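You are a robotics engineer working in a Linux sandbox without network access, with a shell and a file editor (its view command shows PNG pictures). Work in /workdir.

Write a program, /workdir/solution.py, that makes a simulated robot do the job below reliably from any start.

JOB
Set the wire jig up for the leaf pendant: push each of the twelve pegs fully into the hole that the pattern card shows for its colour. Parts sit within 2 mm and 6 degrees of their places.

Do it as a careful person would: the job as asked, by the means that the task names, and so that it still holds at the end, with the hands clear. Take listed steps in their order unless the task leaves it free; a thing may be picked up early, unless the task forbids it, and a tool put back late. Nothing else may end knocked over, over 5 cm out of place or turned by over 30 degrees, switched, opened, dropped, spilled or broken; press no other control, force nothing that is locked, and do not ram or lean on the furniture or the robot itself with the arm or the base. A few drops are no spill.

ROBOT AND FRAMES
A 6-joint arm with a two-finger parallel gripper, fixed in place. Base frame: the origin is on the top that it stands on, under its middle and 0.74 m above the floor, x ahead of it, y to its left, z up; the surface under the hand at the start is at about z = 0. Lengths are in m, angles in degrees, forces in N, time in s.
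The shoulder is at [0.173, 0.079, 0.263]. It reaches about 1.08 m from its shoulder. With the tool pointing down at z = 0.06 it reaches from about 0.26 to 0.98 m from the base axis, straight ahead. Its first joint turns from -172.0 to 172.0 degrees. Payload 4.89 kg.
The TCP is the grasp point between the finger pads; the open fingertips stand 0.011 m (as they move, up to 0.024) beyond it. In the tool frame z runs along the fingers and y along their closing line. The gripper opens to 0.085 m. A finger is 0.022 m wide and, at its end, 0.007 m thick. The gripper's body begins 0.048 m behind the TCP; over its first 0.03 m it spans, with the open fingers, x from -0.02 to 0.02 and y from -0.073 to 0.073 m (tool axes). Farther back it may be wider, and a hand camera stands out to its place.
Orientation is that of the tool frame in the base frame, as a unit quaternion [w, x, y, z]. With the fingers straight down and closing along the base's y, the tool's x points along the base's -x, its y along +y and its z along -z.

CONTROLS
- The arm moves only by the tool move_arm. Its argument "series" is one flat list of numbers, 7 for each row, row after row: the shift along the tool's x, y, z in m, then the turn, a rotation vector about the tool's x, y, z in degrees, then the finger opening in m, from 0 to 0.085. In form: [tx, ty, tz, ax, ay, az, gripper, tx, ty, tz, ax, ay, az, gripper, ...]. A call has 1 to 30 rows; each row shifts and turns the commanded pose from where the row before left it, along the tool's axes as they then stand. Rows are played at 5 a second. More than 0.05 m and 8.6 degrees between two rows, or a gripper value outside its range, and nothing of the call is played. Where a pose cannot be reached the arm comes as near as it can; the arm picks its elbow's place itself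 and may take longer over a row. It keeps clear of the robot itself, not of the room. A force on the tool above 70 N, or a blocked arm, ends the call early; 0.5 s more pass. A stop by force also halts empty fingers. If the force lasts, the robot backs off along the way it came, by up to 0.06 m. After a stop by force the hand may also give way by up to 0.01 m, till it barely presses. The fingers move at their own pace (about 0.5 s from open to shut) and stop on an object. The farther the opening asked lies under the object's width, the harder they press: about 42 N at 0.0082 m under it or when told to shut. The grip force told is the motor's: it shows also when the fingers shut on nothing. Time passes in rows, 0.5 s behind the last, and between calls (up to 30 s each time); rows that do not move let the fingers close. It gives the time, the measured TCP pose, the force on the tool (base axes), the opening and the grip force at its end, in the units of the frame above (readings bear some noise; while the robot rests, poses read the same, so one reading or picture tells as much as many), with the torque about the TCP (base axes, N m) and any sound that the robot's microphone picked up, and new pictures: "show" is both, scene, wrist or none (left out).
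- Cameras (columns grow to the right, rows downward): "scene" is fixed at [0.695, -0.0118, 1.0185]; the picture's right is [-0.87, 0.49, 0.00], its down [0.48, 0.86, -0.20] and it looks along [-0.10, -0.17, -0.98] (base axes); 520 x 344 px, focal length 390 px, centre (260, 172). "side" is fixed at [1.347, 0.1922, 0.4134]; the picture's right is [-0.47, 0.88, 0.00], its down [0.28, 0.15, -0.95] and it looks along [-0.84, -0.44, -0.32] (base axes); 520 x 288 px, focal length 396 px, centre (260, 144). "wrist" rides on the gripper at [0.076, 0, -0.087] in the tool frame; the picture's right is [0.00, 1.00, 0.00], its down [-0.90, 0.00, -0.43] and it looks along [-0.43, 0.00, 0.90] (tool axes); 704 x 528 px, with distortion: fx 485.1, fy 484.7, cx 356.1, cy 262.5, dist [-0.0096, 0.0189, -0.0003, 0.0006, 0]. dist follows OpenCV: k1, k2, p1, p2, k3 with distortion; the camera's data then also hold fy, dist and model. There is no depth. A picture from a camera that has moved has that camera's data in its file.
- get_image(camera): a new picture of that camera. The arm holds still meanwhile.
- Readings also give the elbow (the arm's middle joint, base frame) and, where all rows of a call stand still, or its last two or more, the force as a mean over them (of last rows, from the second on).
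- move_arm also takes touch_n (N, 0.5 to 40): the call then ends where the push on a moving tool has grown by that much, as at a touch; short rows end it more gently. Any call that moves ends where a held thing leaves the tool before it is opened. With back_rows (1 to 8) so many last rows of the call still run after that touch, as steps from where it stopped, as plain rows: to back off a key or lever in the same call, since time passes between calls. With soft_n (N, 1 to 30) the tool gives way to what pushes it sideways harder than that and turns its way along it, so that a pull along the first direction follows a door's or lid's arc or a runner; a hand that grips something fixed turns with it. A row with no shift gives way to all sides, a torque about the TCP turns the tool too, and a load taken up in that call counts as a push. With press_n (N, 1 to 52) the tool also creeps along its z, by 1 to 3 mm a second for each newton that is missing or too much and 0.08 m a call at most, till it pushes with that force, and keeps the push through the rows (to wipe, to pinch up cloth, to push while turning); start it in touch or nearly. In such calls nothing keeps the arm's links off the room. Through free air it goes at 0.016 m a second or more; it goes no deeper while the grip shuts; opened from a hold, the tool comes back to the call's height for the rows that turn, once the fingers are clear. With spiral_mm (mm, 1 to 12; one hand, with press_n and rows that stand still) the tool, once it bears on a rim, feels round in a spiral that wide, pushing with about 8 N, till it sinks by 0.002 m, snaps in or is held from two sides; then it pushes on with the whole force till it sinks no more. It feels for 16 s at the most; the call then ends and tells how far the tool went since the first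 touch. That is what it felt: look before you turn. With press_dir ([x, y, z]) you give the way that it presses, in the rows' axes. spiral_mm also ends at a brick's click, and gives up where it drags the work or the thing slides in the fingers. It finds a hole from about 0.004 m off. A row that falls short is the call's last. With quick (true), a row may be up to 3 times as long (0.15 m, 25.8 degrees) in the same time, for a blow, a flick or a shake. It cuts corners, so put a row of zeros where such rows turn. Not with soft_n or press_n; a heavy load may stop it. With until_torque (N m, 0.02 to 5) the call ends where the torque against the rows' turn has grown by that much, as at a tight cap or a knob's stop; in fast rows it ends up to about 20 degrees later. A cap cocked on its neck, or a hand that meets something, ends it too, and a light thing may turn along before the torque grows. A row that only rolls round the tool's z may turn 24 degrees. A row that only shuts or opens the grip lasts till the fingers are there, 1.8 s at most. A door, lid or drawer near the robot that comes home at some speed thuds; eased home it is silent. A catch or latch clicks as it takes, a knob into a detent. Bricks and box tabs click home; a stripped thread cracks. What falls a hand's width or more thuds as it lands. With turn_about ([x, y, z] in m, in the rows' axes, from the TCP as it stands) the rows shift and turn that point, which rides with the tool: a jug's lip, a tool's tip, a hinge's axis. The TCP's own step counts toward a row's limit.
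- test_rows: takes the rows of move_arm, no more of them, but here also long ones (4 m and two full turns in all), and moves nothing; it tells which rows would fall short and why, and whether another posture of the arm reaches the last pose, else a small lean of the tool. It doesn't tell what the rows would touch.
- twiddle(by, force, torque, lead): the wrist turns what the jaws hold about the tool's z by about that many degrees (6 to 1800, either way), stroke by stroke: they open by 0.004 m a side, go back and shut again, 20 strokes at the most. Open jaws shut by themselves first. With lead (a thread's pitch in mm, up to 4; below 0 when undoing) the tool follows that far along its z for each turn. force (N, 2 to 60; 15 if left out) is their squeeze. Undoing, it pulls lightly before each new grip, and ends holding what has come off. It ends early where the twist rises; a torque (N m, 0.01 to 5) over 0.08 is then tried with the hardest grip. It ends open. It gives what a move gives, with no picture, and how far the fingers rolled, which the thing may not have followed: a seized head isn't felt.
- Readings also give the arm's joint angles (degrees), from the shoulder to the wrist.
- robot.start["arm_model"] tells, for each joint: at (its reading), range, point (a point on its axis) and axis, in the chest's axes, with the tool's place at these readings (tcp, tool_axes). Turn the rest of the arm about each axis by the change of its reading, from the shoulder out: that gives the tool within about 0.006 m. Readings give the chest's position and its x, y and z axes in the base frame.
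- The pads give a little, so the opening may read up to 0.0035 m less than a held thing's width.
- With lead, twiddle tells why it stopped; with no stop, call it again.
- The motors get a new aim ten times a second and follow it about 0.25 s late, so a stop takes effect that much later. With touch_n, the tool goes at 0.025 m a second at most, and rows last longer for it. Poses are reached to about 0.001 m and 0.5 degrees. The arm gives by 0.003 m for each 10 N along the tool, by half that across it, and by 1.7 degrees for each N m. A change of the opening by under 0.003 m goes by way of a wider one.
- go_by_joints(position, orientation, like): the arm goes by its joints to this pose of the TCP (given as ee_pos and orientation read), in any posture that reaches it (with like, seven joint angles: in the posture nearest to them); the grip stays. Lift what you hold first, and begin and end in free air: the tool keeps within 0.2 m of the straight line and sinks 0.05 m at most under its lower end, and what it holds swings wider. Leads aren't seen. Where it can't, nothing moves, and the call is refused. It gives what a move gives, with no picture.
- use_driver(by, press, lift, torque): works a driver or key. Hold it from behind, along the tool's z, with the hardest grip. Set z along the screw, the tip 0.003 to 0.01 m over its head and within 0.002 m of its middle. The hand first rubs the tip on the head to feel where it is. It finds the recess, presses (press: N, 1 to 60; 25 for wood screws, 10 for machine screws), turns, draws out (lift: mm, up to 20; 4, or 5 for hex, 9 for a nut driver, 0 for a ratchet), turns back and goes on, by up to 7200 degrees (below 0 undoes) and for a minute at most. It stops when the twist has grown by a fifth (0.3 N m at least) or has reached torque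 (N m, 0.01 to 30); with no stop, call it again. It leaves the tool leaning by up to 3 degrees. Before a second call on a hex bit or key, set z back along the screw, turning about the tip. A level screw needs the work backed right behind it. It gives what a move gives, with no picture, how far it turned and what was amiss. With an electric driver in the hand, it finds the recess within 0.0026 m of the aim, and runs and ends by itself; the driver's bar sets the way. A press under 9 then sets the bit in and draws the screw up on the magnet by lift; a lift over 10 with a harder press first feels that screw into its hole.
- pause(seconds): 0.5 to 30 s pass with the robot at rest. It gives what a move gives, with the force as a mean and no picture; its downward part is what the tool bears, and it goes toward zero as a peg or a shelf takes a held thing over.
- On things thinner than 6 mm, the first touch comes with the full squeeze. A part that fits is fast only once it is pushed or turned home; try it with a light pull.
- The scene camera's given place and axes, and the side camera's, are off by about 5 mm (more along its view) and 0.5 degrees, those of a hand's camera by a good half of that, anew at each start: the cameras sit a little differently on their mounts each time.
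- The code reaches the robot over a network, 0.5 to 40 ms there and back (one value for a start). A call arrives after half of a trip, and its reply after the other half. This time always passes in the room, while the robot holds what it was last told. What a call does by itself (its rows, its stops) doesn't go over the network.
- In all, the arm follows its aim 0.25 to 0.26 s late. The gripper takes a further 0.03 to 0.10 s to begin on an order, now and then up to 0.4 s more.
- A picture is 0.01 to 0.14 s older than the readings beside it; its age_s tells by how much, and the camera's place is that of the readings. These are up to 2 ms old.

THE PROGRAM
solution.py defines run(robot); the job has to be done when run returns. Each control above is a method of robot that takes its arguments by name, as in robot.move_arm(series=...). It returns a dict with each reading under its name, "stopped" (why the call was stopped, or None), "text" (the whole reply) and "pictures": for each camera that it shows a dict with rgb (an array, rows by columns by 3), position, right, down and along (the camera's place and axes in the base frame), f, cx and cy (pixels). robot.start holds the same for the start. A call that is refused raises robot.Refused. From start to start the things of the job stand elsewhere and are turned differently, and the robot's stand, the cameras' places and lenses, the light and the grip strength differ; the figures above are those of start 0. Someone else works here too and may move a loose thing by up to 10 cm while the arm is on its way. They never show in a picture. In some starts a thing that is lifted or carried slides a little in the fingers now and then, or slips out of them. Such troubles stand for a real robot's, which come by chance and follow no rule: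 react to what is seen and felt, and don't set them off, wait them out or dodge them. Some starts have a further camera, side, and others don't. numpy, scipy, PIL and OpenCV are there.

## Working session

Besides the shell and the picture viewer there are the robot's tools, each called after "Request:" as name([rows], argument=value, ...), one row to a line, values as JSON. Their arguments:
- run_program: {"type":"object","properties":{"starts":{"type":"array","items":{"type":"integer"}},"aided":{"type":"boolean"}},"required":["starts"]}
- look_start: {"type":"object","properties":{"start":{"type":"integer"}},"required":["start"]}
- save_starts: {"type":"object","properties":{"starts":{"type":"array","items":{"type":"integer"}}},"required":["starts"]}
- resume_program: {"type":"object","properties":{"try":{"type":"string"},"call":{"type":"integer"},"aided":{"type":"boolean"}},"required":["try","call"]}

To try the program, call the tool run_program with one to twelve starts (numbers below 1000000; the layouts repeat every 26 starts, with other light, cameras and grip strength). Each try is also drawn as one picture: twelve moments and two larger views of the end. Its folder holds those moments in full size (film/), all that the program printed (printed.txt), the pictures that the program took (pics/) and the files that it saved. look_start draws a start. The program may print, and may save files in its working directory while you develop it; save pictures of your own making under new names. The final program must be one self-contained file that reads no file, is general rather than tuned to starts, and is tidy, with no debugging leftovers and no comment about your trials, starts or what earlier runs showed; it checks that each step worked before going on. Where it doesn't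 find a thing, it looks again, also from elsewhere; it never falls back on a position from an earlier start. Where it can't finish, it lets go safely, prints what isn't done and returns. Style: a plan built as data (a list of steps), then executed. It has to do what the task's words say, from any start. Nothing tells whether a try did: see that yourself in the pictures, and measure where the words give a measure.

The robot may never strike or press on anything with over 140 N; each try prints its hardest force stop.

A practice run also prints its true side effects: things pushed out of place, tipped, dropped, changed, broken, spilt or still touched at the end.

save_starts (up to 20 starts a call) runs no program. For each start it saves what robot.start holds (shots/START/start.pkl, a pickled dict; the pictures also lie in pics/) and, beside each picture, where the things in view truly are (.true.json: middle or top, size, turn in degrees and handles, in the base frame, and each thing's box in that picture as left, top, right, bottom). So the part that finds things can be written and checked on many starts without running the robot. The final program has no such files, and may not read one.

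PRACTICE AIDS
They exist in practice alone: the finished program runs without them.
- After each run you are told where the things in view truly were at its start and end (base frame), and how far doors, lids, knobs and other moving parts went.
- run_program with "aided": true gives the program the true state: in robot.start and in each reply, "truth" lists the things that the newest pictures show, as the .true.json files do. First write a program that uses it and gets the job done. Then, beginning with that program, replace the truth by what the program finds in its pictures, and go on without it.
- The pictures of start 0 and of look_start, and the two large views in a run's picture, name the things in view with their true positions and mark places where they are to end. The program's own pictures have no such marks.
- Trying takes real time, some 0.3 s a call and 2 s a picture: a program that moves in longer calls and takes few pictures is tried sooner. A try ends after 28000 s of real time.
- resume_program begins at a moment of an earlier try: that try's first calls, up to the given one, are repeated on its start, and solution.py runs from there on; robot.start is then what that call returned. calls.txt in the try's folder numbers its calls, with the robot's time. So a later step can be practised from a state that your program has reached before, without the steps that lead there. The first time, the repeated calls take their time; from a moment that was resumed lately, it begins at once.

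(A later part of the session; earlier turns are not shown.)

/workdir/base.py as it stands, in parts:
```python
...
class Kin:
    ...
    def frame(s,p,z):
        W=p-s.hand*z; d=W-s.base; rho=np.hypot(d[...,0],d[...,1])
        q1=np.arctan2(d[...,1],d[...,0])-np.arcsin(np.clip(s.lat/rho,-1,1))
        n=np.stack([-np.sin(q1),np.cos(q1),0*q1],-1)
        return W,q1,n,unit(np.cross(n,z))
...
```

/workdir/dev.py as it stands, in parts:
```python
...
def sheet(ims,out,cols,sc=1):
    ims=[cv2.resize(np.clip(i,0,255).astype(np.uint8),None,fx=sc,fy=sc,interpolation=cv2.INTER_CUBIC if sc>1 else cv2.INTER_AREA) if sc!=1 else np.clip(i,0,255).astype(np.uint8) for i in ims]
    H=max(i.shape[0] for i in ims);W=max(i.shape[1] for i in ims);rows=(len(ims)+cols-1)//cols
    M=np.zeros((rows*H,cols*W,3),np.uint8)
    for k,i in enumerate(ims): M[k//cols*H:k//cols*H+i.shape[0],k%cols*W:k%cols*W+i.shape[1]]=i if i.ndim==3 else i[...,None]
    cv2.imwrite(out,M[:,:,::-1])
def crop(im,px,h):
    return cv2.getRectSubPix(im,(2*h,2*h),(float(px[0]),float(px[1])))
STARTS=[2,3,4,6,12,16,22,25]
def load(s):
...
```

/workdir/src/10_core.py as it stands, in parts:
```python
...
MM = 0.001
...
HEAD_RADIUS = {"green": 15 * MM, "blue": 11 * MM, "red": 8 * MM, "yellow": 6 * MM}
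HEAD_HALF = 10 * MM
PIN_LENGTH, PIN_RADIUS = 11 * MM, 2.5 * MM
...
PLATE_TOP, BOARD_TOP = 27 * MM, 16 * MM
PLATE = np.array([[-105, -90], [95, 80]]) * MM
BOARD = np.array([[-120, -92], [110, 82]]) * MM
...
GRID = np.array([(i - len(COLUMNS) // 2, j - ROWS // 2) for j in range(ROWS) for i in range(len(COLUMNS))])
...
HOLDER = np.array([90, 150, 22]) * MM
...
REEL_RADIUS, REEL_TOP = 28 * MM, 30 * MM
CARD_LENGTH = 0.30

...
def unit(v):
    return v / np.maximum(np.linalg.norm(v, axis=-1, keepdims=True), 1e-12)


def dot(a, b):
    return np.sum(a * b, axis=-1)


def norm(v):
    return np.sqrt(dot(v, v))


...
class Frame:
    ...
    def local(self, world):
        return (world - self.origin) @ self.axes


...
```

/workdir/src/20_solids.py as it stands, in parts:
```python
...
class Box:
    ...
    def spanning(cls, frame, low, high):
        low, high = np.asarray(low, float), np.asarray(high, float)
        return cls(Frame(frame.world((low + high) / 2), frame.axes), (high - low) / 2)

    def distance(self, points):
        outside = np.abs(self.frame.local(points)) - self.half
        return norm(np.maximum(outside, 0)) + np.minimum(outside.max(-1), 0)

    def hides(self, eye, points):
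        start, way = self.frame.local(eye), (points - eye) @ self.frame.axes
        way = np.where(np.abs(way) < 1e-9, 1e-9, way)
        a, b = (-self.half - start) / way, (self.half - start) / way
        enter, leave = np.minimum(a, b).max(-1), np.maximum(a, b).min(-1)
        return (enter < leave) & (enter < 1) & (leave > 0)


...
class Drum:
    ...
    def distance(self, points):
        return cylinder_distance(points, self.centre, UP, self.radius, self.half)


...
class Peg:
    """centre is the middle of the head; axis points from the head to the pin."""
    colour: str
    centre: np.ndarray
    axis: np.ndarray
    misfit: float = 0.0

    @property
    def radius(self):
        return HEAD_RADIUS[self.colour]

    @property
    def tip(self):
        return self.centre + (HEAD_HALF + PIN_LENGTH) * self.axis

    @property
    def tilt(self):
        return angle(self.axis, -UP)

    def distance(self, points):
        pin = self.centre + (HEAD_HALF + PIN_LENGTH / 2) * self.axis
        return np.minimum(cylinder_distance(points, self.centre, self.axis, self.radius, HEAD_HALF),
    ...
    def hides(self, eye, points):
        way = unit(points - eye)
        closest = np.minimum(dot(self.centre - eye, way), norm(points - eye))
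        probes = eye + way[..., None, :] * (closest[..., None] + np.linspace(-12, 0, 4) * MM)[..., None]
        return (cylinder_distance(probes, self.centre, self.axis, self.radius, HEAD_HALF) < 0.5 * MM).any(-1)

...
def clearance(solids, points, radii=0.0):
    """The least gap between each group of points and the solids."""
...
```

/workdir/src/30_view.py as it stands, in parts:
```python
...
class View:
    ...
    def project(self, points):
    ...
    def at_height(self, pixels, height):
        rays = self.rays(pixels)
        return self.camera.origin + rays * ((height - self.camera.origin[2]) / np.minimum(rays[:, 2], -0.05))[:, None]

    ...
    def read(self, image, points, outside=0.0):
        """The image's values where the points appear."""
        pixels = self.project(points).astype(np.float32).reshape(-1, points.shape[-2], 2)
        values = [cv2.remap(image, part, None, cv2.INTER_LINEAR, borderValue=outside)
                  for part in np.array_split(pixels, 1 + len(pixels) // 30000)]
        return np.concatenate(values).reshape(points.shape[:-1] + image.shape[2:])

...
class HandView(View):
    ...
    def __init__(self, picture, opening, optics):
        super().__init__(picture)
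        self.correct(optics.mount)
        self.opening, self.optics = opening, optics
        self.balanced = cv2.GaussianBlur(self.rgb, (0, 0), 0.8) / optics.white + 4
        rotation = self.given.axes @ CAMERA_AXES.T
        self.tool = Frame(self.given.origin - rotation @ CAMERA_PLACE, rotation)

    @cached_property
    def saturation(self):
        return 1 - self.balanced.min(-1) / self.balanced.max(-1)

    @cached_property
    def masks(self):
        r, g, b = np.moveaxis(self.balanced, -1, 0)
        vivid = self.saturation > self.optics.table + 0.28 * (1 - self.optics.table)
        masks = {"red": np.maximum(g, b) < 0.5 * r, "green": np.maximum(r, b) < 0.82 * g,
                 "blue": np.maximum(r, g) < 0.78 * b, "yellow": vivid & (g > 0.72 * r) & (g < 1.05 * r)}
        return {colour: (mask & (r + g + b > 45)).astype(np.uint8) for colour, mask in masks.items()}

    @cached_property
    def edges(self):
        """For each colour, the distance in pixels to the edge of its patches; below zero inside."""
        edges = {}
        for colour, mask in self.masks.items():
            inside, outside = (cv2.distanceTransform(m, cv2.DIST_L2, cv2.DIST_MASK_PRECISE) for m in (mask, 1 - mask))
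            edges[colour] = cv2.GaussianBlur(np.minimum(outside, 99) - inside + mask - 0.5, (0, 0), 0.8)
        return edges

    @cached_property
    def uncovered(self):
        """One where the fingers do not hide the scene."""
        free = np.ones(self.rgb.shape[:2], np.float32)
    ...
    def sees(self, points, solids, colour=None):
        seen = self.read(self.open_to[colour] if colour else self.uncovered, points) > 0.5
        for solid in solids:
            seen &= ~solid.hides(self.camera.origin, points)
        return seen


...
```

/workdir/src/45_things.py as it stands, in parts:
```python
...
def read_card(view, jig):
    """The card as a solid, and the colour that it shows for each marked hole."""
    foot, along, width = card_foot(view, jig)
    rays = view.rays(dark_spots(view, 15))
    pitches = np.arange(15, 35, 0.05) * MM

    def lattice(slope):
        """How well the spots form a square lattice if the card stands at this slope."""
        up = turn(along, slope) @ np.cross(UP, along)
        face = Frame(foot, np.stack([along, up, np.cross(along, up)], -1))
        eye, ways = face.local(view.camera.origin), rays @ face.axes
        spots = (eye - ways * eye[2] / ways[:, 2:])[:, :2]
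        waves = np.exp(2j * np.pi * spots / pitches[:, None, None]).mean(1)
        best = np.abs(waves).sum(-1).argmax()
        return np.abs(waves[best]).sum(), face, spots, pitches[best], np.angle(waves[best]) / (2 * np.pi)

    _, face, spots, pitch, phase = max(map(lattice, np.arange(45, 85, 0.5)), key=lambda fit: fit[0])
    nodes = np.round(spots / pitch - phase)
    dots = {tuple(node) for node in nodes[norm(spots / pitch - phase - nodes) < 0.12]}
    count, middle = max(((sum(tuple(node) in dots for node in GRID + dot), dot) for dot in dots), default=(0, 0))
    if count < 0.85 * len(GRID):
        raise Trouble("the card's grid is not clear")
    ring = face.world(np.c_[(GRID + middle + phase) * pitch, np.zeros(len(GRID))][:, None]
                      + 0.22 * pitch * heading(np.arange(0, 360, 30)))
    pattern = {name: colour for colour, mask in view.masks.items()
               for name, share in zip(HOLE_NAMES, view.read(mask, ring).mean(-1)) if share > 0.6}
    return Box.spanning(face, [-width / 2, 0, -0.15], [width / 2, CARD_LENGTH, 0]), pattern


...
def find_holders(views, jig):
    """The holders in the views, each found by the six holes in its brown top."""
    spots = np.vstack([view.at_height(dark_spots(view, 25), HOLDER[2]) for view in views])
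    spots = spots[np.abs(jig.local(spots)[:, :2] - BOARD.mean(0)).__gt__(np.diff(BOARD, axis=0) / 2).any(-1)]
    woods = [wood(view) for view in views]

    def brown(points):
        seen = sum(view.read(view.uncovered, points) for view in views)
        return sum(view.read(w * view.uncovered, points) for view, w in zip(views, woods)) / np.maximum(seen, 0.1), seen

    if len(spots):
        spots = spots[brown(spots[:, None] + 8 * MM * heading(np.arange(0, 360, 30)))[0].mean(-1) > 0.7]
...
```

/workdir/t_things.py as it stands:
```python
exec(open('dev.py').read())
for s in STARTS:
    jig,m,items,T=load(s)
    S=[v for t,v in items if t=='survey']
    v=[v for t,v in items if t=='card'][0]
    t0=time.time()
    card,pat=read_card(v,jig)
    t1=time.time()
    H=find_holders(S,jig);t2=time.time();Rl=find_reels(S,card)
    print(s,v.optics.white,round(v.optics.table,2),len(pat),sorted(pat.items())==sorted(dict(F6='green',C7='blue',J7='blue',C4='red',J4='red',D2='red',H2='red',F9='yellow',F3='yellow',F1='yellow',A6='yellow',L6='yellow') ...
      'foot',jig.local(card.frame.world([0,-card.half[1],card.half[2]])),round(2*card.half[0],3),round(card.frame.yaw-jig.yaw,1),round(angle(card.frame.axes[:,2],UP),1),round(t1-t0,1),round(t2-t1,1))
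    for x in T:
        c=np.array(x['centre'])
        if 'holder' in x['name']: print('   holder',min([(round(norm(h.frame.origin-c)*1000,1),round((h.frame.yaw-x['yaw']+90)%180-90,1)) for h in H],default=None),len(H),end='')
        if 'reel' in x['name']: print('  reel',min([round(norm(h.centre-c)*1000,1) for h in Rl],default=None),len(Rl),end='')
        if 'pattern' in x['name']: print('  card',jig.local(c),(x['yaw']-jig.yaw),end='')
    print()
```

View /workdir/v/c2.png

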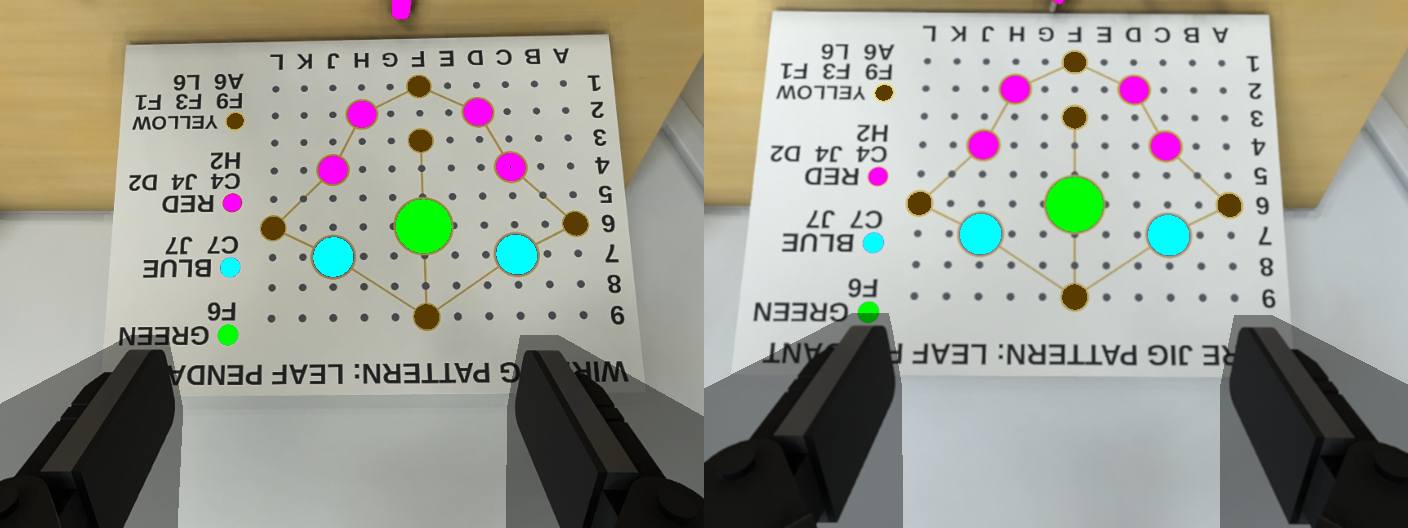

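```bash
cd /workdir; python3 - <<'E'
s=open('src/45_things.py').read()
s=s.replace('''    count, middle = max(((sum(tuple(node) in dots for node in GRID + dot), dot) for dot in dots), default=(0, 0))
    if count < 0.85 * len(GRID):
''','''    middles = np.round(np.median(nodes, axis=0)) + GRID
    counts = np.array([sum(tuple(node) in dots for node in GRID + middle) for middle in middles])
    middle, (second, best) = middles[counts.argmax()], np.sort(counts)[-2:]
    if best < 0.8 * len(GRID) or best - second < 4:
''')
s=s.replace("[width / 2, CARD_LENGTH, 0]), pattern","[width / 2, CARD_LENGTH, 1.5 * MM]), pattern")
s=s.replace("spots = spots[np.abs(jig.local(spots)[:, :2] - BOARD.mean(0)).__gt__(np.diff(BOARD, axis=0) / 2).any(-1)]","spots = spots[(np.abs(jig.local(spots)[:, :2] - BOARD.mean(0)) > np.diff(BOARD, axis=0) / 2).any(-1)]")
open('src/45_things.py','w').write(s)
s=open('src/10_core.py').read()
s=s.replace("CARD_LENGTH = 0.30","CARD_LENGTH = 0.31")
open('src/10_core.py','w').write(s)
E
cat > src/50_pegs.py <<'E'


# ---------------------------------------------------------------- finding pegs
# A pose is five numbers: the middle of the head, then the heading and the slope of the axis in radians.

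def pose_axis(poses):
    swing, slope = poses[..., 3], poses[..., 4]
    return np.stack([np.cos(swing) * np.cos(slope), np.sin(swing) * np.cos(slope), np.sin(slope)], -1)


def outline(centre, axis, radius, eye):
    """Points round the silhouette of a head: the near rim, the far rim and both sides."""
    offset = eye - centre
    along = dot(offset, axis)[..., None]
    toward = offset - along * axis
    spread = np.arccos(np.minimum(radius / np.maximum(norm(toward), 1e-9), 1))[..., None]
    rim, side = np.linspace(-1, 1, 12), np.linspace(-0.6, 0.6, 4)
    around = np.concatenate([np.pi + (np.pi - spread) * rim, spread * rim, spread + 0 * side, -spread + 0 * side], -1)
    level = np.where(spread > 0, np.r_[np.ones(12), -np.ones(12), side, side], 1) * np.sign(along)
    toward = unit(toward)[..., None, :]
    axis = axis[..., None, :]
    return (centre[..., None, :] + HEAD_HALF * level[..., None] * axis
            + radius * (np.cos(around)[..., None] * toward + np.sin(around)[..., None] * np.cross(axis, toward)))


def edge_gaps(views, colour, centre, axis, solids=None):
    """How far outside the colour's patches the outlines lie, and with solids also which points can be seen."""
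    gaps, seen = [], []
    for view in views:
        points = outline(centre, axis, HEAD_RADIUS[colour], view.camera.origin)
        scale = view.camera.local(centre)[..., 2:] / view.focal[0]
        gaps.append(view.read(view.edges[colour], points, 99) * scale)
        if solids is not None:
            seen.append(view.sees(points, solids, colour) | (gaps[-1] < -0.5 * MM))
    return np.concatenate(gaps, -1), np.concatenate(seen, -1) if seen else None


def miss(gaps, tolerance=0.8 * MM):
    """Near zero for a point on an edge, near one for a point far from it."""
    return gaps ** 2 / (gaps ** 2 + tolerance ** 2)


def fit_poses(views, colour, poses, free, solids):
    """Move the free parts of many poses at once until their outlines lie on the colour's edges."""
    steps = np.array([0.3 * MM] * 3 + [0.02] * 2)
    for tolerance in np.array([4, 4, 3, 2, 1.5, 1, 0.8, 0.8]) * MM:
        gaps, seen = edge_gaps(views, colour, poses[:, :3], pose_axis(poses), solids)
        nudged = poses[:, None] + np.diag(steps)
        slopes = (edge_gaps(views, colour, nudged[..., :3], pose_axis(nudged))[0] - gaps[:, None]) * free[..., None]
        weighted = slopes * (seen * (1 - miss(gaps, tolerance)) ** 2)[:, None]
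        normal = weighted @ np.swapaxes(slopes, 1, 2) + np.eye(5) * (0.1 * MM) ** 2
        poses = poses - steps * np.clip(np.linalg.solve(normal, weighted @ gaps[..., None])[..., 0], -12, 12)
    return poses


def floor_under(points, boxes):
    """The height of the level surface below each point."""
    floor = np.zeros(points.shape[:-1])
    for box in boxes:
        over = (np.abs(box.frame.local(points)) < box.half)[..., :2].all(-1) & (box.frame.axes[2, 2] > 0.99)
        floor = np.where(over, np.maximum(floor, box.frame.origin[2] + box.half[2]), floor)
    return floor


def first_guesses(views, colour, solids, region):
    """Poses in which a peg could cause the colour's patches, and which of their parts are free."""
    radius, upright = HEAD_RADIUS[colour], [0, -np.pi / 2]
    states = ([(HEAD_HALF + PIN_LENGTH, *upright, 1, 1, 0, 0, 0), (HEAD_HALF, *upright, 1, 1, 0, 0, 0)]
              + [(radius, swing, 0, 1, 1, 0, 1, 0) for swing in np.arange(4) * np.pi / 4]
              + [(radius + 8 * MM, swing, -0.7, 1, 1, 1, 1, 1) for swing in np.arange(5) * np.pi / 2.5])
    guesses = {}
    for view in views:
        size = view.focal[0] * radius / view.camera.origin[2]
        depth, pixels = -view.edges[colour] * view.uncovered, []
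        while len(pixels) < 80 and depth.max() > 0.4 * size:
            pixels.append(cv2.minMaxLoc(depth)[3])
            cv2.circle(depth, pixels[-1], int(1.3 * size), 0, -1)
        for floor, (number, state) in itertools.product((0, HOLDER[2], PLATE_TOP) if pixels else (), enumerate(states)):
            centres = view.at_height(pixels, floor + state[0])
            possible = region(centres) & view.sees(centres[None], solids)[0]
            possible &= np.abs(floor_under(centres, solids) - floor) < 1 * MM if floor else clearance(solids, centres[:, None]) > 0
            for other in views:
                inside = other.read(other.edges[colour], centres[None])[0] < 0.4 * size
                possible &= inside | ~other.sees(centres[None], solids, colour)[0]
            for centre in centres[possible]:
                guesses.setdefault((number, *np.round(centre / (4 * MM))), np.r_[centre, state[1:]])
    guesses = np.reshape(list(guesses.values()), (-1, 10))
    return guesses[:, :5], guesses[:, 5:]


def pin_contrast(peg, views, solids):
    """How much the place of the pin differs from what is beside it; None where it is hidden."""
    line = peg.centre + (HEAD_HALF + np.linspace(2.5, 9, 8)[:, None] * MM) * peg.axis
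    contrasts = []
    for view in views:
        eye = view.camera.origin
        aside = 4.5 * MM * unit(np.cross(peg.axis, peg.centre - eye))
        points = np.stack([line, line + aside, line - aside])
        front = line + PIN_RADIUS * unit(eye - line)
        middle, left, right = view.read(np.log(view.balanced), points)
        steps = np.stack([middle - left, middle - right])
        tint = norm(steps - steps.mean(-1, keepdims=True)) + 0.25 * np.abs(steps.mean(-1))
        contrasts += list(tint.min(0)[view.sees(front[None], solids)[0] & ~peg.hides(eye, front)])
    return np.mean(contrasts) if len(contrasts) > 2 else None


def with_pin(peg, views, solids):
    """The peg with its axis toward the end that has the pin; its misfit grows if that is in doubt."""
    ends, evidence = [peg, Peg(peg.colour, peg.centre, -peg.axis, peg.misfit)], []
    for end in ends:
        contrast = pin_contrast(end, views, solids)
        evidence.append(0.0 if contrast is None else contrast - 0.12)
        if end.tip[2] < -3 * MM:
            evidence[-1] -= 1
    best = ends[int(np.argmax(evidence))]
    best.evidence = evidence
    return best


def find_pegs(views, solids, region):
    """All pegs within the region that the views show."""
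    pegs = []
    for colour, radius in HEAD_RADIUS.items():
        poses, free = first_guesses(views, colour, solids, region)
        if not len(poses):
            continue
        poses = fit_poses(views, colour, poses, free, solids)
        centres, axes = poses[:, :3], pose_axis(poses)
        gaps, seen = edge_gaps(views, colour, centres, axes, solids)
        misfit = (seen * miss(gaps)).sum(-1) / np.maximum(seen.sum(-1), 1)
        support = seen.mean(-1) * len(views)
        merit = support * (1 - 1.5 * misfit - 0.12 * free[:, 2])
        inside = [view.read(view.edges[colour], centres[None], 99)[0] < 0 for view in views]
        for i in np.argsort(-merit):
            if merit[i] < 0.3:
                break
            rays = [(view.camera.origin, unit(centres[i] - view.camera.origin)) for view, hit in zip(views, inside) if hit[i]]
            fresh = [all(norm(np.cross(peg.centre - eye, way)) > radius + 2 * MM for peg in pegs if peg.colour == colour)
                     for eye, way in rays]
            if any(fresh) and all(peg.distance(centres[i]) > 0.6 * min(radius, HEAD_HALF) for peg in pegs):
                pegs.append(with_pin(Peg(colour, centres[i], axes[i], misfit[i]), views, solids))
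                pegs[-1].info = (support[i], merit[i], free[i, 2])
    return pegs
E
cat >> dev.py <<'E'
def world(s):
    jig,m,items,T=load(s)
    S=[v for t,v in items if t=='survey']
    card,pat=read_card([v for t,v in items if t=='card'][0],jig)
    boxes=[Box.spanning(jig,[*PLATE[0],0],[*PLATE[1],PLATE_TOP]),Box.spanning(jig,[*BOARD[0],0],[*BOARD[1],BOARD_TOP]),card]+find_holders(S,jig)
    return jig,items,[x for x in T if 'jig peg' in x['name']],boxes
def draw(v,pegs):
    im=np.ascontiguousarray(v.rgb.astype(np.uint8))
    for p in pegs:
        for q in v.project(outline(p.centre,p.axis,p.radius,v.camera.origin)): cv2.circle(im,(int(q[0]*16),int(q[1]*16)),12,(255,255,255),-1,cv2.LINE_AA,4)
        q=v.project(p.tip);cv2.circle(im,(int(q[0]*16),int(q[1]*16)),32,(255,0,255),-1,cv2.LINE_AA,4)
    return im
def compare(p,T):
    c=p.centre+5.5*MM*p.axis
    x=min([x for x in T if p.colour in x['name']],key=lambda x:norm(np.array(x['centre'])-c))
    return x,(c-x['centre'])*1000,p.tilt-x['tilt']
E
cat > t_pegs.py <<'E'
exec(open('dev.py').read())
for s in STARTS:
    jig,items,T,boxes=world(s)
    S=[v for t,v in items if t=='survey']
    t0=time.time()
    P=find_pegs(S,boxes,lambda c:(np.abs(jig.local(c)[...,0])<0.45)&(np.abs(jig.local(c)[...,1])<0.3))
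    print('==',s,len(P),len(T),round(time.time()-t0,1))
    for p in P:
        x,e,dt=compare(p,T)
        if norm(e)>2 or abs(dt)>8 or p.misfit>0.35: print('  ',p.colour,jig.local(p.centre),e.round(1),x['tilt'],round(dt),round(p.misfit,2),np.round(p.info,2),np.round(p.evidence,2))
E
python3 t_things.py 2>&1 | grep foot | cut -c1-60;python3 t_pegs.py
```

```text
2 [0.992 1.019 0.988] 0.45 12 True foot [-0.009  0.152  0.00
3 [1.017 1.002 0.982] 0.44 12 True foot [-0.     0.152  0.00
4 [1.02  1.006 0.975] 0.42 12 True foot [-0.007  0.143  0.00
6 [0.995 1.016 0.989] 0.46 12 True foot [-0.036  0.141  0.00
12 [1.032 1.01  0.958] 0.45 12 True foot [-0.007  0.141  0.0
16 [1.008 1.02  0.972] 0.45 12 True foot [0.004 0.145 0.001]
22 [0.965 1.009 1.026] 0.44 12 True foot [0.035 0.132 0.001]
25 [1.05  1.015 0.934] 0.46 12 True foot [-0.005  0.148  0.0
== 2 17 12 2.2
   blue [ 0.265 -0.016  0.021] [-0.3  0.  -0.5] 0 0 0.44 [3.12 1.08 0.  ] [ 0.   -0.08]
   blue [ 0.378 -0.017  0.012] [-113.6    4.8   -0. ] 0 138 0.47 [1.97 0.34 1.  ] [-1.    0.22]
   red [ 0.058 -0.14   0.02 ] [-0.7 -0.   9.7] 0 166 0.27 [2.   0.96 1.  ] [0. 0.]
   red [-0.037  0.118  0.014] [-1.4 -7.8  2.6] 90 -44 0.41 [3.31 0.9  1.  ] [ 0.   -0.04]
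   red [ 0.247 -0.139  0.02 ] [-1.9 -0.9 -1.7] 0 7 0.29 [2.  0.9 1. ] [ 0.   -0.09]
   red [ 0.419 -0.1    0.023] [-175.8  -41.4    2.8] 0 32 0.23 [1.   0.54 1.  ] [ 0.  -0.1]
   red [ 0.406 -0.074  0.011] [-159.   -64.2   -0.3] 0 149 0.25 [1.   0.51 1.  ] [-1.   -0.08]
   red [ 0.396 -0.1    0.022] [-148.2  -38.1   11. ] 0 151 0.27 [1.   0.47 1.  ] [0.   1.02]
   red [ 0.39  -0.117  0.008] [-139.1  -23.2   -8. ] 0 90 0.47 [1.  0.3 0. ] [ 0.2 -0.1]
   yellow [ 0.114 -0.163  0.021] [-0.6  0.2 10.5] 0 180 0.13 [2.   1.61 0.  ] [0.   0.19]
== 3 14 12 2.2
   green [-0.043 -0.154  0.021] [-4.7  1.  -0.1] 0 26 0.29 [2.   0.88 1.  ] [ 0.   -0.11]
   blue [-0.14  -0.162  0.02 ] [-1.8 -1.8 -1.6] 0 14 0.27 [2.   0.95 1.  ] [ 0.  -0.1]
   blue [0.31  0.032 0.021] [-1.3 -0.4 -0.5] 0 0 0.53 [3.   0.63 0.  ] [ 0.   -0.06]
   blue [ 0.383 -0.021  0.011] [-20.7  88.7  -5. ] 0 90 0.55 [2.   0.35 0.  ] [-0.07 -0.02]
   red [-0.187  0.099  0.021] [ 0.8 -0.8 -0.5] 0 0 0.48 [3.   0.83 0.  ] [0.27 0.01]
   red [ 0.073 -0.159  0.021] [-1.4  0.2 -0.4] 0 10 0.31 [2.   0.83 1.  ] [ 0.   -0.03]
   red [ 0.188 -0.141  0.008] [-0.7 -0.8  0. ] 90 0 0.39 [1.84 0.76 0.  ] [-0.1   0.26]
   red [ 0.288 -0.094  0.023] [ 0.1 -0.4  1.7] 0 11 0.33 [1.53 0.58 1.  ] [ 0.   -0.01]
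   red [ 0.38  -0.118  0.021] [-42.1  82.8   2.4] 0 64 0.35 [1.   0.35 1.  ] [-0.1 -0.1]
   yellow [-0.233  0.096  0.006] [-0.6  0.1  0. ] 90 0 0.36 [3.   1.36 0.  ] [ 0.16 -0.07]
   yellow [-0.196 -0.112  0.02 ] [ 0.5  0.1 -1.5] 0 9 0.19 [2.   1.18 1.  ] [0.26 0.13]
== 4 16 12 2.2
   green [-0.25   0.067  0.015] [ 1.5 -0.4  0. ] 91 -1 0.5 [2.94 0.75 0.  ] [0.   0.51]
   blue [ 0.135 -0.093  0.017] [-1.5 -6.9  8.1] 91 20 0.3 [1.81 0.77 1.  ] [-0.11 -0.03]
   blue [ 0.065 -0.126  0.011] [-0.1 -0.8  0. ] 91 -1 0.49 [2.44 0.65 0.  ] [-0.1   0.26]
   blue [ 0.379 -0.012  0.005] [-122.5 -230.3   -2.1] 91 48 0.45 [2.   0.42 1.  ] [-1.    0.07]
   red [-0.218  0.101  0.02 ] [ 1.5  0.6 -1.4] 0 8 0.3 [3.   1.31 1.  ] [ 0.   -0.04]
   red [ 0.214 -0.144  0.02 ] [ 3.1  0.8 -1.6] 0 13 0.29 [2.   0.88 1.  ] [ 0.   -0.02]
   red [0.048 0.117 0.008] [-0.7  0.6  0. ] 90 0 0.5 [3.44 0.86 0.  ] [ 0.4  -0.04]
   red [ 0.131 -0.049  0.016] [-2.4 -0.9  3.6] 90 -57 0.35 [2.38 0.84 1.  ] [0.45 0.04]
   red [ 0.372 -0.102  0.022] [ -80.3 -143.4    0.7] 0 26 0.33 [1.   0.38 1.  ] [ 0.   -0.06]
   red [ 0.381 -0.121  0.029] [ -98.2 -131.2   17.2] 0 148 0.37 [1.   0.33 1.  ] [0.   0.12]
   red [ 0.381 -0.081  0.018] [ -71.6 -164.7   -3.3] 0 25 0.38 [1.   0.31 1.  ] [ 0.   -0.11]
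   yellow [-0.08   0.097  0.021] [ 0.5 -0.1 10.5] 0 180 0.42 [3.53 1.3  0.  ] [-0.05  0.12]
   yellow [0.007 0.093 0.021] [ 1.   0.1 10.5] 0 180 0.45 [3.31 1.06 0.  ] [0.05 0.12]
== 6 17 12 2.3
   green [-0.277  0.084  0.021] [ 0.7 -0.6 -0.5] 0 0 0.37 [2.31 1.04 0.  ] [ 0.   -0.11]
   blue [ 0.134 -0.014  0.014] [-1.6  1.1  0.9] 91 -19 0.32 [3.12 1.24 1.  ] [0.3 0. ]
   blue [-0.044 -0.132  0.021] [ 0.7  0.1 -0.5] 0 0 0.41 [2.   0.78 0.  ] [ 0.  -0.1]
   blue [ 0.38  -0.015  0.011] [-257.7    2.9    0. ] 91 -1 0.55 [1.97 0.35 0.  ] [-0.07  0.12]
   blue [0.383 0.003 0.021] [-255.4  -14.2   15.5] 91 89 0.57 [2.  0.3 0. ] [0.   0.08]
   red [0.136 0.097 0.021] [-0.2  1.  -0.5] 0 0 0.39 [4.   1.66 0.  ] [ 0.07 -0.03]
   red [0.134 0.082 0.008] [0.3 0.8 0. ] 90 0 0.44 [4.   1.36 0.  ] [ 0.38 -0.09]
   red [ 0.226 -0.145  0.019] [-0.2 -0.8 -2.3] 0 5 0.28 [2.   0.91 1.  ] [ 0.   -0.09]
   red [ 0.416 -0.092  0.025] [-192.3  -55.8    4.2] 0 31 0.21 [1.   0.56 1.  ] [ 0.  -0.1]
   red [ 0.401 -0.075  0.016] [-176.1  -72.8   -5. ] 0 30 0.33 [1.   0.38 1.  ] [ 0.   -0.09]
   red [ 0.388 -0.121  0.021] [-164.   -26.2   -0.3] 0 27 0.37 [1.   0.33 1.  ] [ 0.   -0.08]
   yellow [-0.296  0.007  0.02 ] [1.2 0.  9.6] 0 170 0.29 [2.   0.89 1.  ] [0.02 0.17]
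== 12 15 12 2.3
   green [-0.046 -0.137  0.022] [-4.2 -3.   0.7] 0 25 0.31 [2.   0.84 1.  ] [ 0.  -0.1]
   blue [0.252 0.009 0.01 ] [-0.3 -0.5 -0.5] 180 0 0.44 [4.   1.38 0.  ] [-1.    0.71]
   blue [-0.302  0.053  0.021] [-0.4  0.  -0.5] 0 0 0.39 [2.09 0.88 0.  ] [ 0.   -0.07]
   blue [ 0.383 -0.022  0.011] [-128.5   35.2   -5. ] 180 -90 0.56 [1.97 0.33 0.  ] [-0.06 -0.09]
   red [ 0.272 -0.01   0.021] [-0.8 -0.8 -0.5] 0 0 0.39 [3.   1.24 0.  ] [0.28 0.  ]
   red [-0.146 -0.118  0.02 ] [ 0.3 -1.  -1.9] 0 5 0.23 [2.   1.07 1.  ] [ 0.   -0.09]
   red [-0.058  0.098  0.02 ] [ 1.7 -2.9 -1.4] 0 17 0.35 [2.81 1.01 1.  ] [ 0.   -0.08]
   red [0.295 0.073 0.02 ] [-0.9 -1.6 -1.2] 0 9 0.29 [2.22 0.98 1.  ] [ 0.   -0.08]
   red [ 0.398 -0.074  0.013] [-124.8   64.5    1.5] 0 151 0.25 [1.  0.5 1. ] [-1.   -0.11]
   red [ 0.374 -0.11   0.02 ] [-98.  101.1   1.5] 0 69 0.39 [1.  0.3 1. ] [-0.11 -0.11]
== 16 14 12 2.2
   green [-0.235 -0.166  0.021] [ 0.3 -2.1 -0.1] 0 11 0.16 [1.31 0.84 1.  ] [ 0.   -0.09]
   blue [-0.279  0.022  0.021] [ 0.7 -0.6 -0.5] 0 0 0.38 [2.59 1.13 0.  ] [ 0.  -0.1]
   blue [-0.061 -0.157  0.021] [ 2.3 -2.1  0. ] 0 17 0.31 [2.   0.83 1.  ] [ 0.   -0.09]
   blue [ 0.379 -0.014  0.011] [-444.4 -143.7   -5. ] 0 90 0.56 [2.   0.33 0.  ] [-0.06  0.1 ]
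   red [0.166 0.107 0.02 ] [-0.8 -1.5 -1.7] 0 8 0.33 [4.   1.51 1.  ] [ 0.25 -0.04]
   red [-0.076  0.105  0.02 ] [ 1.8 -2.  -1.3] 0 14 0.42 [4.   1.01 1.  ] [ 0.06 -0.01]
   red [-0.038  0.115  0.02 ] [ 1.1 -0.8 -1.7] 0 7 0.39 [3.   0.89 1.  ] [ 0.02 -0.  ]
   red [-0.266 -0.053  0.025] [-1.6  1.   3.6] 0 9 0.31 [1.31 0.54 1.  ] [ 0.25 -0.11]
   red [ 0.388 -0.121  0.02 ] [-225.   225.8   -0.5] 0 27 0.38 [1.   0.31 1.  ] [ 0.   -0.07]
   yellow [ 0.114 -0.157  0.021] [-0.4  0.1 10.5] 0 180 0.1 [2.  1.7 0. ] [0.   0.21]
   yellow [-0.127 -0.157  0.021] [-0.2  0.1 10.5] 0 180 0.13 [2.   1.62 0.  ] [0.   0.17]
== 22 14 12 2.2
   green [ 0.021 -0.121  0.018] [-0.3  0.3  1.7] 40 7 0.39 [2.62 0.79 1.  ] [ 0.   -0.11]
   blue [ 0.036 -0.162  0.023] [-0.9  0.7  1.8] 0 6 0.29 [1.97 0.88 1.  ] [ 0.   -0.06]
   blue [-0.24  -0.167  0.017] [-0.2 -0.1  6.6] 0 168 0.03 [1.   0.83 1.  ] [-1.   -0.08]
   blue [ 0.379 -0.016  0.011] [-343.4  144.3   -5. ] 0 90 0.56 [2.   0.33 0.  ] [ 0.12 -0.05]
   red [-0.133 -0.009  0.021] [-0.9  0.7 -0.5] 0 0 0.4 [3.75 1.49 0.  ] [ 0.   -0.05]
   red [0.258 0.025 0.02 ] [-1.2 -0.4 -1.6] 0 8 0.38 [3.5  1.07 1.  ] [ 0.   -0.06]
   red [-0.298 -0.079  0.017] [-0.9 -5.5 -3.2] 0 41 0.17 [1.   0.62 1.  ] [ 0. -0.]
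   red [0.002 0.108 0.013] [2.3 2.9 1.5] 90 -39 0.48 [3.78 0.6  1.  ] [0.1 0. ]
   red [ 0.389 -0.073  0.018] [-26.9 162.3  -2.6] 0 28 0.24 [1.   0.53 1.  ] [ 0.   -0.11]
   yellow [ 0.254 -0.15   0.021] [ 0.7  0.6 10.5] 0 180 0.17 [1.78 1.34 0.  ] [0.   0.09]
   yellow [-0.055  0.098  0.023] [-0.8  1.  12. ] 0 157 0.38 [3.03 0.94 1.  ] [-0.07  0.12]
== 25 14 12 2.3
   blue [-0.056  0.136  0.015] [-0.4 -0.2  0.3] 62 0 0.38 [3.31 1.04 1.  ] [ 0.46 -0.05]
   blue [ 0.275 -0.07   0.02 ] [-0.4 -5.3 -1.4] 0 27 0.38 [2.   0.62 1.  ] [ 0.   -0.11]
   blue [ 0.377 -0.016  0.012] [-101.9  -54.2    0.4] 0 144 0.47 [2.   0.35 1.  ] [-1.   -0.02]
   red [0.208 0.119 0.02 ] [ 1.  -0.8 -1.9] 0 6 0.36 [3.   1.03 1.  ] [ 0.14 -0.02]
   red [-0.005 -0.161  0.02 ] [ 0.4 -1.5 -1.6] 0 5 0.27 [2.   0.96 1.  ] [ 0.   -0.08]
   red [-0.289 -0.058  0.01 ] [ 2.8 -5.3 -0.5] 0 180 0.19 [1.   0.72 0.  ] [-1.   -0.07]
   red [ 0.398 -0.093  0.017] [-187.4  213.7    6. ] 0 153 0.3 [1.   0.44 1.  ] [0.   0.65]
   yellow [0.025 0.098 0.021] [ 0.  -0.7 10.5] 0 180 0.39 [3.81 1.61 0.  ] [0.03 0.15]
```

```bash
cd /workdir; python3 - <<'E'
s=open('src/30_view.py').read()
a=s.index('    @cached_property\n    def masks');b=s.index('    @cached_property\n    def edges')
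s=s[:a]+'''    @cached_property
    def masks(self):
        """Each colour's patches, with their edges halfway between the colour and what is round it."""
        r, g, b = np.moveaxis(self.balanced, -1, 0)
        dull = 1 - self.optics.table
        tests = {"red": (np.maximum(g, b) < 0.5 * r, 0.85 * r - g),
                 "green": (np.maximum(r, b) < 0.82 * g, g - 0.85 * r),
                 "blue": (np.maximum(r, g) < 0.78 * b, b - dull * r),
                 "yellow": ((b < 0.74 * dull * r) & (g > 0.72 * r) & (g < 1.05 * r), dull * r - b)}
        masks = {}
        for colour, (rough, strength) in tests.items():
            rough, strength = (rough & (r + g + b > 45)).astype(np.uint8), np.maximum(strength, 0)
            halfway = (cv2.dilate(strength, np.ones((7, 7))) + cv2.erode(strength, np.ones((7, 7)))) / 2
            masks[colour] = cv2.erode(rough, np.ones((5, 5))) | (cv2.dilate(rough, np.ones((3, 3))) & (strength > halfway))
        return masks

'''+s[b:]
open('src/30_view.py','w').write(s)
s=open('src/50_pegs.py').read()
a=s.index('def pin_contrast');b=s.index('def find_pegs')
s=s[:a]+'''def pin_contrast(peg, views, solids):
    """How much greyer or, before white, darker the pin's place is than its sides; None where it is hidden."""
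    line = peg.centre + (HEAD_HALF + np.linspace(2.5, 9, 8)[:, None] * MM) * peg.axis
    contrasts = []
    for view in views:
        eye = view.camera.origin
        aside = 4.5 * MM * unit(np.cross(peg.axis, peg.centre - eye))
        points = np.stack([line, line + aside, line - aside])
        saturation, light = view.read(view.saturation, points), view.read(view.balanced, points, 1).mean(-1)
        sides = np.where(saturation[1:] > 0.15, saturation[1:] - saturation[0], 1 - light[0] / light[1:])
        front = line + PIN_RADIUS * unit(eye - line)
        contrasts += list(np.maximum(sides.min(0), 0)[view.sees(front[None], solids)[0] & ~peg.hides(eye, front)])
    return np.mean(contrasts) if len(contrasts) > 2 else None


def with_pin(peg, views, solids):
    """The peg with its axis toward the end that has the pin, and how sure that is."""
    ends, evidence = [peg, Peg(peg.colour, peg.centre, -peg.axis, peg.misfit)], []
    for end in ends:
        contrast = pin_contrast(end, views, solids)
        impossible = end.tip[2] < -3 * MM or end.lowest > floor_under(end.centre, solids) + 6 * MM
        evidence.append((0.0 if contrast is None else contrast - 0.06) - impossible)
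    best = ends[int(np.argmax(evidence))]
    best.evidence = evidence
    return best


'''+s[b:]
open('src/50_pegs.py','w').write(s)
s=open('src/20_solids.py').read()
s=s.replace('''    def distance(self, points):
        pin =''','''    @property
    def lowest(self):
        rim = self.centre[2] - HEAD_HALF * abs(self.axis[2]) - self.radius * norm(self.axis[:2])
        return min(rim, self.tip[2] - PIN_RADIUS * norm(self.axis[:2]))

    def distance(self, points):
        pin =''')
open('src/20_solids.py','w').write(s)
E
cat > t_pegs2.py <<'E'
exec(open('dev.py').read())
ims=[];E=[]
for s in STARTS:
    jig,items,T,boxes=world(s)
    C=[(t,v) for t,v in items if t[0]=='peg']
    for (t,a),(_,b) in zip(C[::2],C[1::2]):
        c=np.array(t[1]['centre']);t0=time.time()
        P=find_pegs([a,b],boxes,lambda q:norm(q-c)<0.05)
        P=[p for p in P if p.colour in t[1]['name']]
        if not P: print(s,'missing',t[1]);p=None
        else:
            p=min(P,key=lambda p:norm(p.centre-c));x,e,dt=compare(p,[t[1]])
            bad=norm(e)>1.5 or abs(dt)>4 or p.misfit>0.3
            E.append([p.misfit,abs(p.evidence[0]-p.evidence[1]),*e])
            if bad: print(s,p.colour,jig.local(p.centre),e.round(1),x['tilt'],round(dt),round(p.misfit,2),np.round(p.info,2),np.round(p.evidence,2),round(time.time()-t0,1))
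        if p is None or bad or 5<x['tilt']<85 or x['tilt']>100: ims+=[crop(draw(v,P),v.project(c),55) for v in (a,b)]
E=np.array(E);print(len(E),np.percentile(E,[0,10,50,90,100],axis=0))
sheet(ims[:40],'v/pg.png',8,2)
E
python3 t_pegs2.py
```

```text
2 red [-0.038  0.119  0.008] [-1.   0.3  0. ] 90 0 0.32 [2.   1.04 0.  ] [ 0.32 -0.06] 0.2
3 red [ 0.188 -0.142  0.008] [ 0.3 -0.2  0. ] 90 0 0.37 [1.84 0.81 0.  ] [-0.06  0.2 ] 0.2
4 green [-0.249  0.066  0.015] [ 0.3 -0.4  0. ] 91 -1 0.31 [2.   1.07 0.  ] [-0.05  0.32] 0.2
4 red [0.047 0.118 0.008] [0.1 0.5 0. ] 90 0 0.35 [2.   0.95 0.  ] [ 0.28 -0.06] 0.2
4 red [ 0.132 -0.045  0.008] [0.1 0.1 0. ] 90 0 0.34 [2.   0.97 0.  ] [ 0.25 -0.05] 0.2
4 yellow [0.01  0.096 0.022] [ 0.4 -6.   0.7] 0 27 0.28 [2.   0.91 1.  ] [-0.06 -1.06] 0.2
4 yellow [-0.08   0.097  0.021] [-0.1  0.1 -0.5] 0 0 0.35 [2.   0.96 0.  ] [-0.06 -1.06] 0.2
6 red [0.134 0.082 0.008] [0.3 0.5 0. ] 90 0 0.35 [2.   0.96 0.  ] [ 0.28 -0.06] 0.2
12 blue [0.252 0.009 0.01 ] [-0.1 -0.2 -0.5] 180 0 0.42 [2.   0.73 0.  ] [-1.    0.31] 0.2
12 yellow [ 0.075 -0.121  0.007] [-1.6  0.3  2.9] 90 25 0.24 [2.   1.04 1.  ] [-0.03  0.34] 0.2
12 green [-0.048 -0.139  0.021] [-0.2 -0.3 -0.5] 0 0 0.36 [2.   0.92 0.  ] [ 0.   -1.06] 0.2
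16 green [-0.234 -0.167  0.021] [-0.2 -0.1 -0.5] 0 0 0.3 [2.   1.09 0.  ] [ 0.   -1.06] 0.2
22 red [0.001 0.109 0.008] [0.1 1.6 0. ] 90 0 0.41 [2.   0.76 0.  ] [-0.06  0.19] 0.2
25 blue [-0.056  0.135  0.014] [-0.   0.9  0. ] 62 9 0.25 [2.   1.01 1.  ] [ 0.29 -0.01] 0.2
38 [[ 0.064  0.06  -1.569 -6.05  -1.008]
 [ 0.176  0.236 -0.56  -0.386 -0.5  ]
 [ 0.245  1.    -0.035 -0.033 -0.5  ]
 [ 0.353  1.06   0.342  0.717  0.   ]
 [ 0.425  1.308  0.78   1.62   2.885]]
```

View /workdir/v/pg.png

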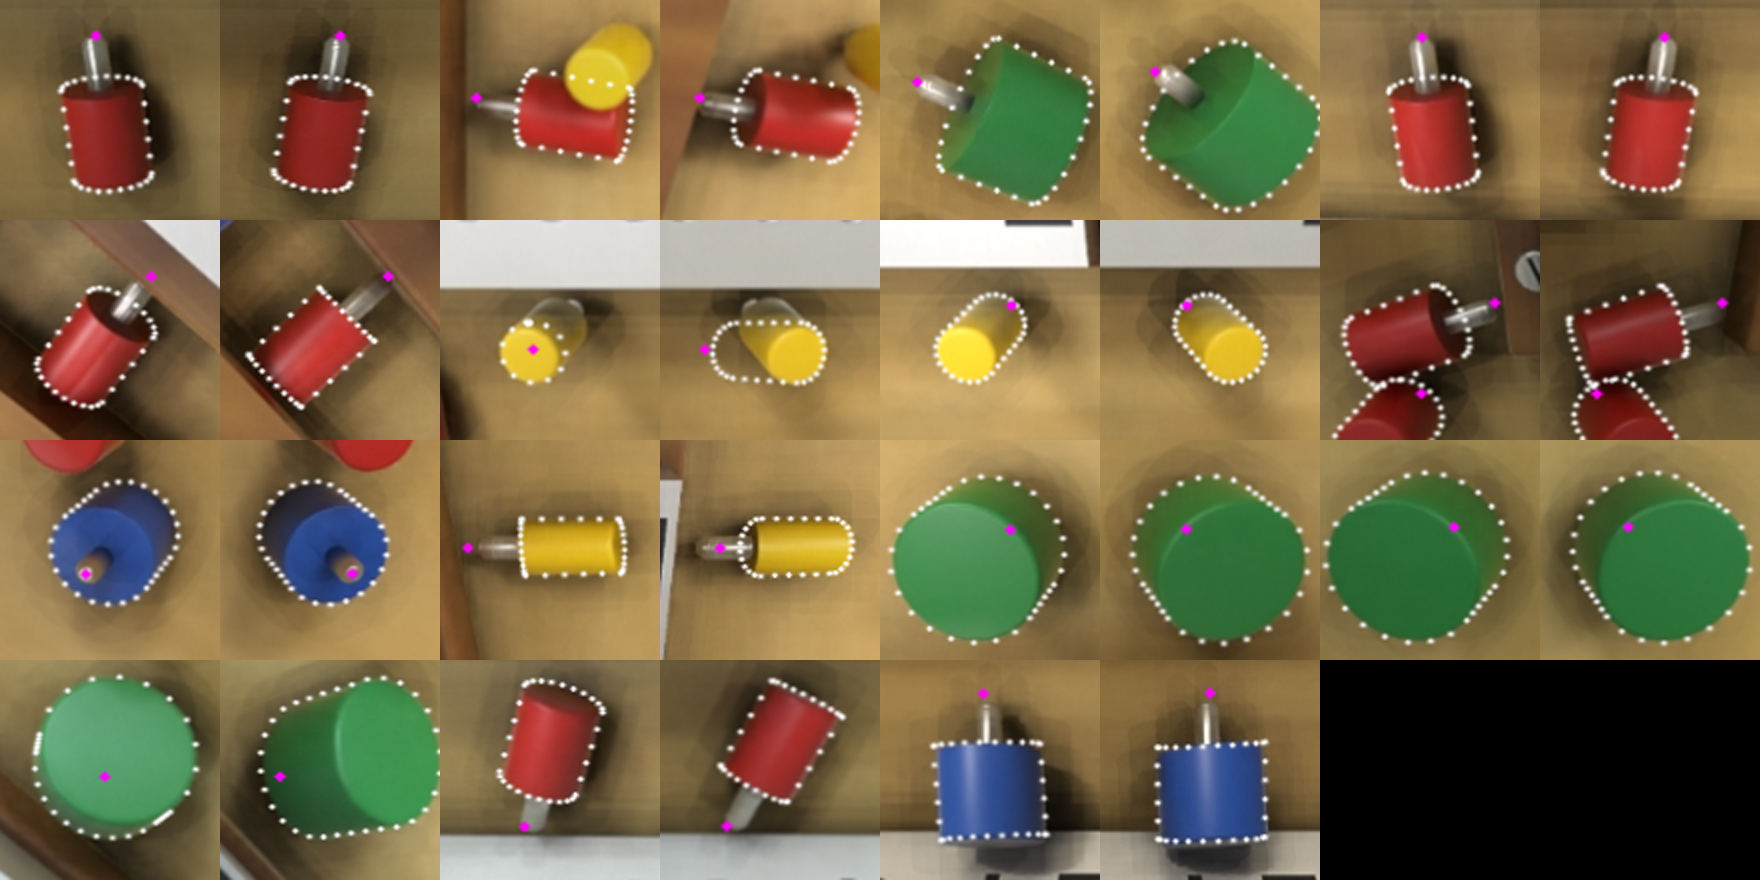

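```bash
cd /workdir; cat > t_size.py <<'E'
exec(open('dev.py').read())
data=[]
for s in STARTS:
    jig,items,T,boxes=world(s)
    C=[(t,v) for t,v in items if t[0]=='peg']
    for (t,a),(_,b) in zip(C[::2],C[1::2]):
        c=np.array(t[1]['centre'])
        P=[p for p in find_pegs([a,b],boxes,lambda q:norm(q-c)<0.03) if p.colour in t[1]['name']]
        p=min(P,key=lambda p:norm(p.centre-c))
        if abs(p.tilt-t[1]['tilt'])<3: data.append((p,[a,b],boxes))
R0=dict(HEAD_RADIUS)
for dr in (0,0.2,0.4,0.6):
  row=[]
  for dh in (0,0.3,0.6,0.9):
    HEAD_HALF=(10-dh)*MM
    for c in R0: HEAD_RADIUS[c]=R0[c]-dr*MM
    m={c:[] for c in R0}
    for p,V,B in data:
        g,seen=edge_gaps(V,p.colour,p.centre[None],p.axis[None],B);m[p.colour].append((seen*miss(g)).sum()/seen.sum())
    row.append(' '.join('%.2f'%np.mean(x) for x in m.values()))
  print(dr,' | '.join(row))
E
python3 t_size.py
```

```text
0 0.33 0.22 0.27 0.23 | 0.28 0.24 0.23 0.19 | 0.25 0.26 0.21 0.16 | 0.24 0.28 0.21 0.14
0.2 0.24 0.18 0.19 0.13 | 0.20 0.21 0.16 0.11 | 0.19 0.24 0.16 0.10 | 0.19 0.27 0.17 0.10
0.4 0.19 0.19 0.15 0.09 | 0.17 0.22 0.14 0.09 | 0.17 0.26 0.15 0.10 | 0.20 0.30 0.19 0.13
0.6 0.18 0.23 0.16 0.12 | 0.18 0.27 0.17 0.14 | 0.20 0.31 0.19 0.18 | 0.24 0.36 0.24 0.21
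```

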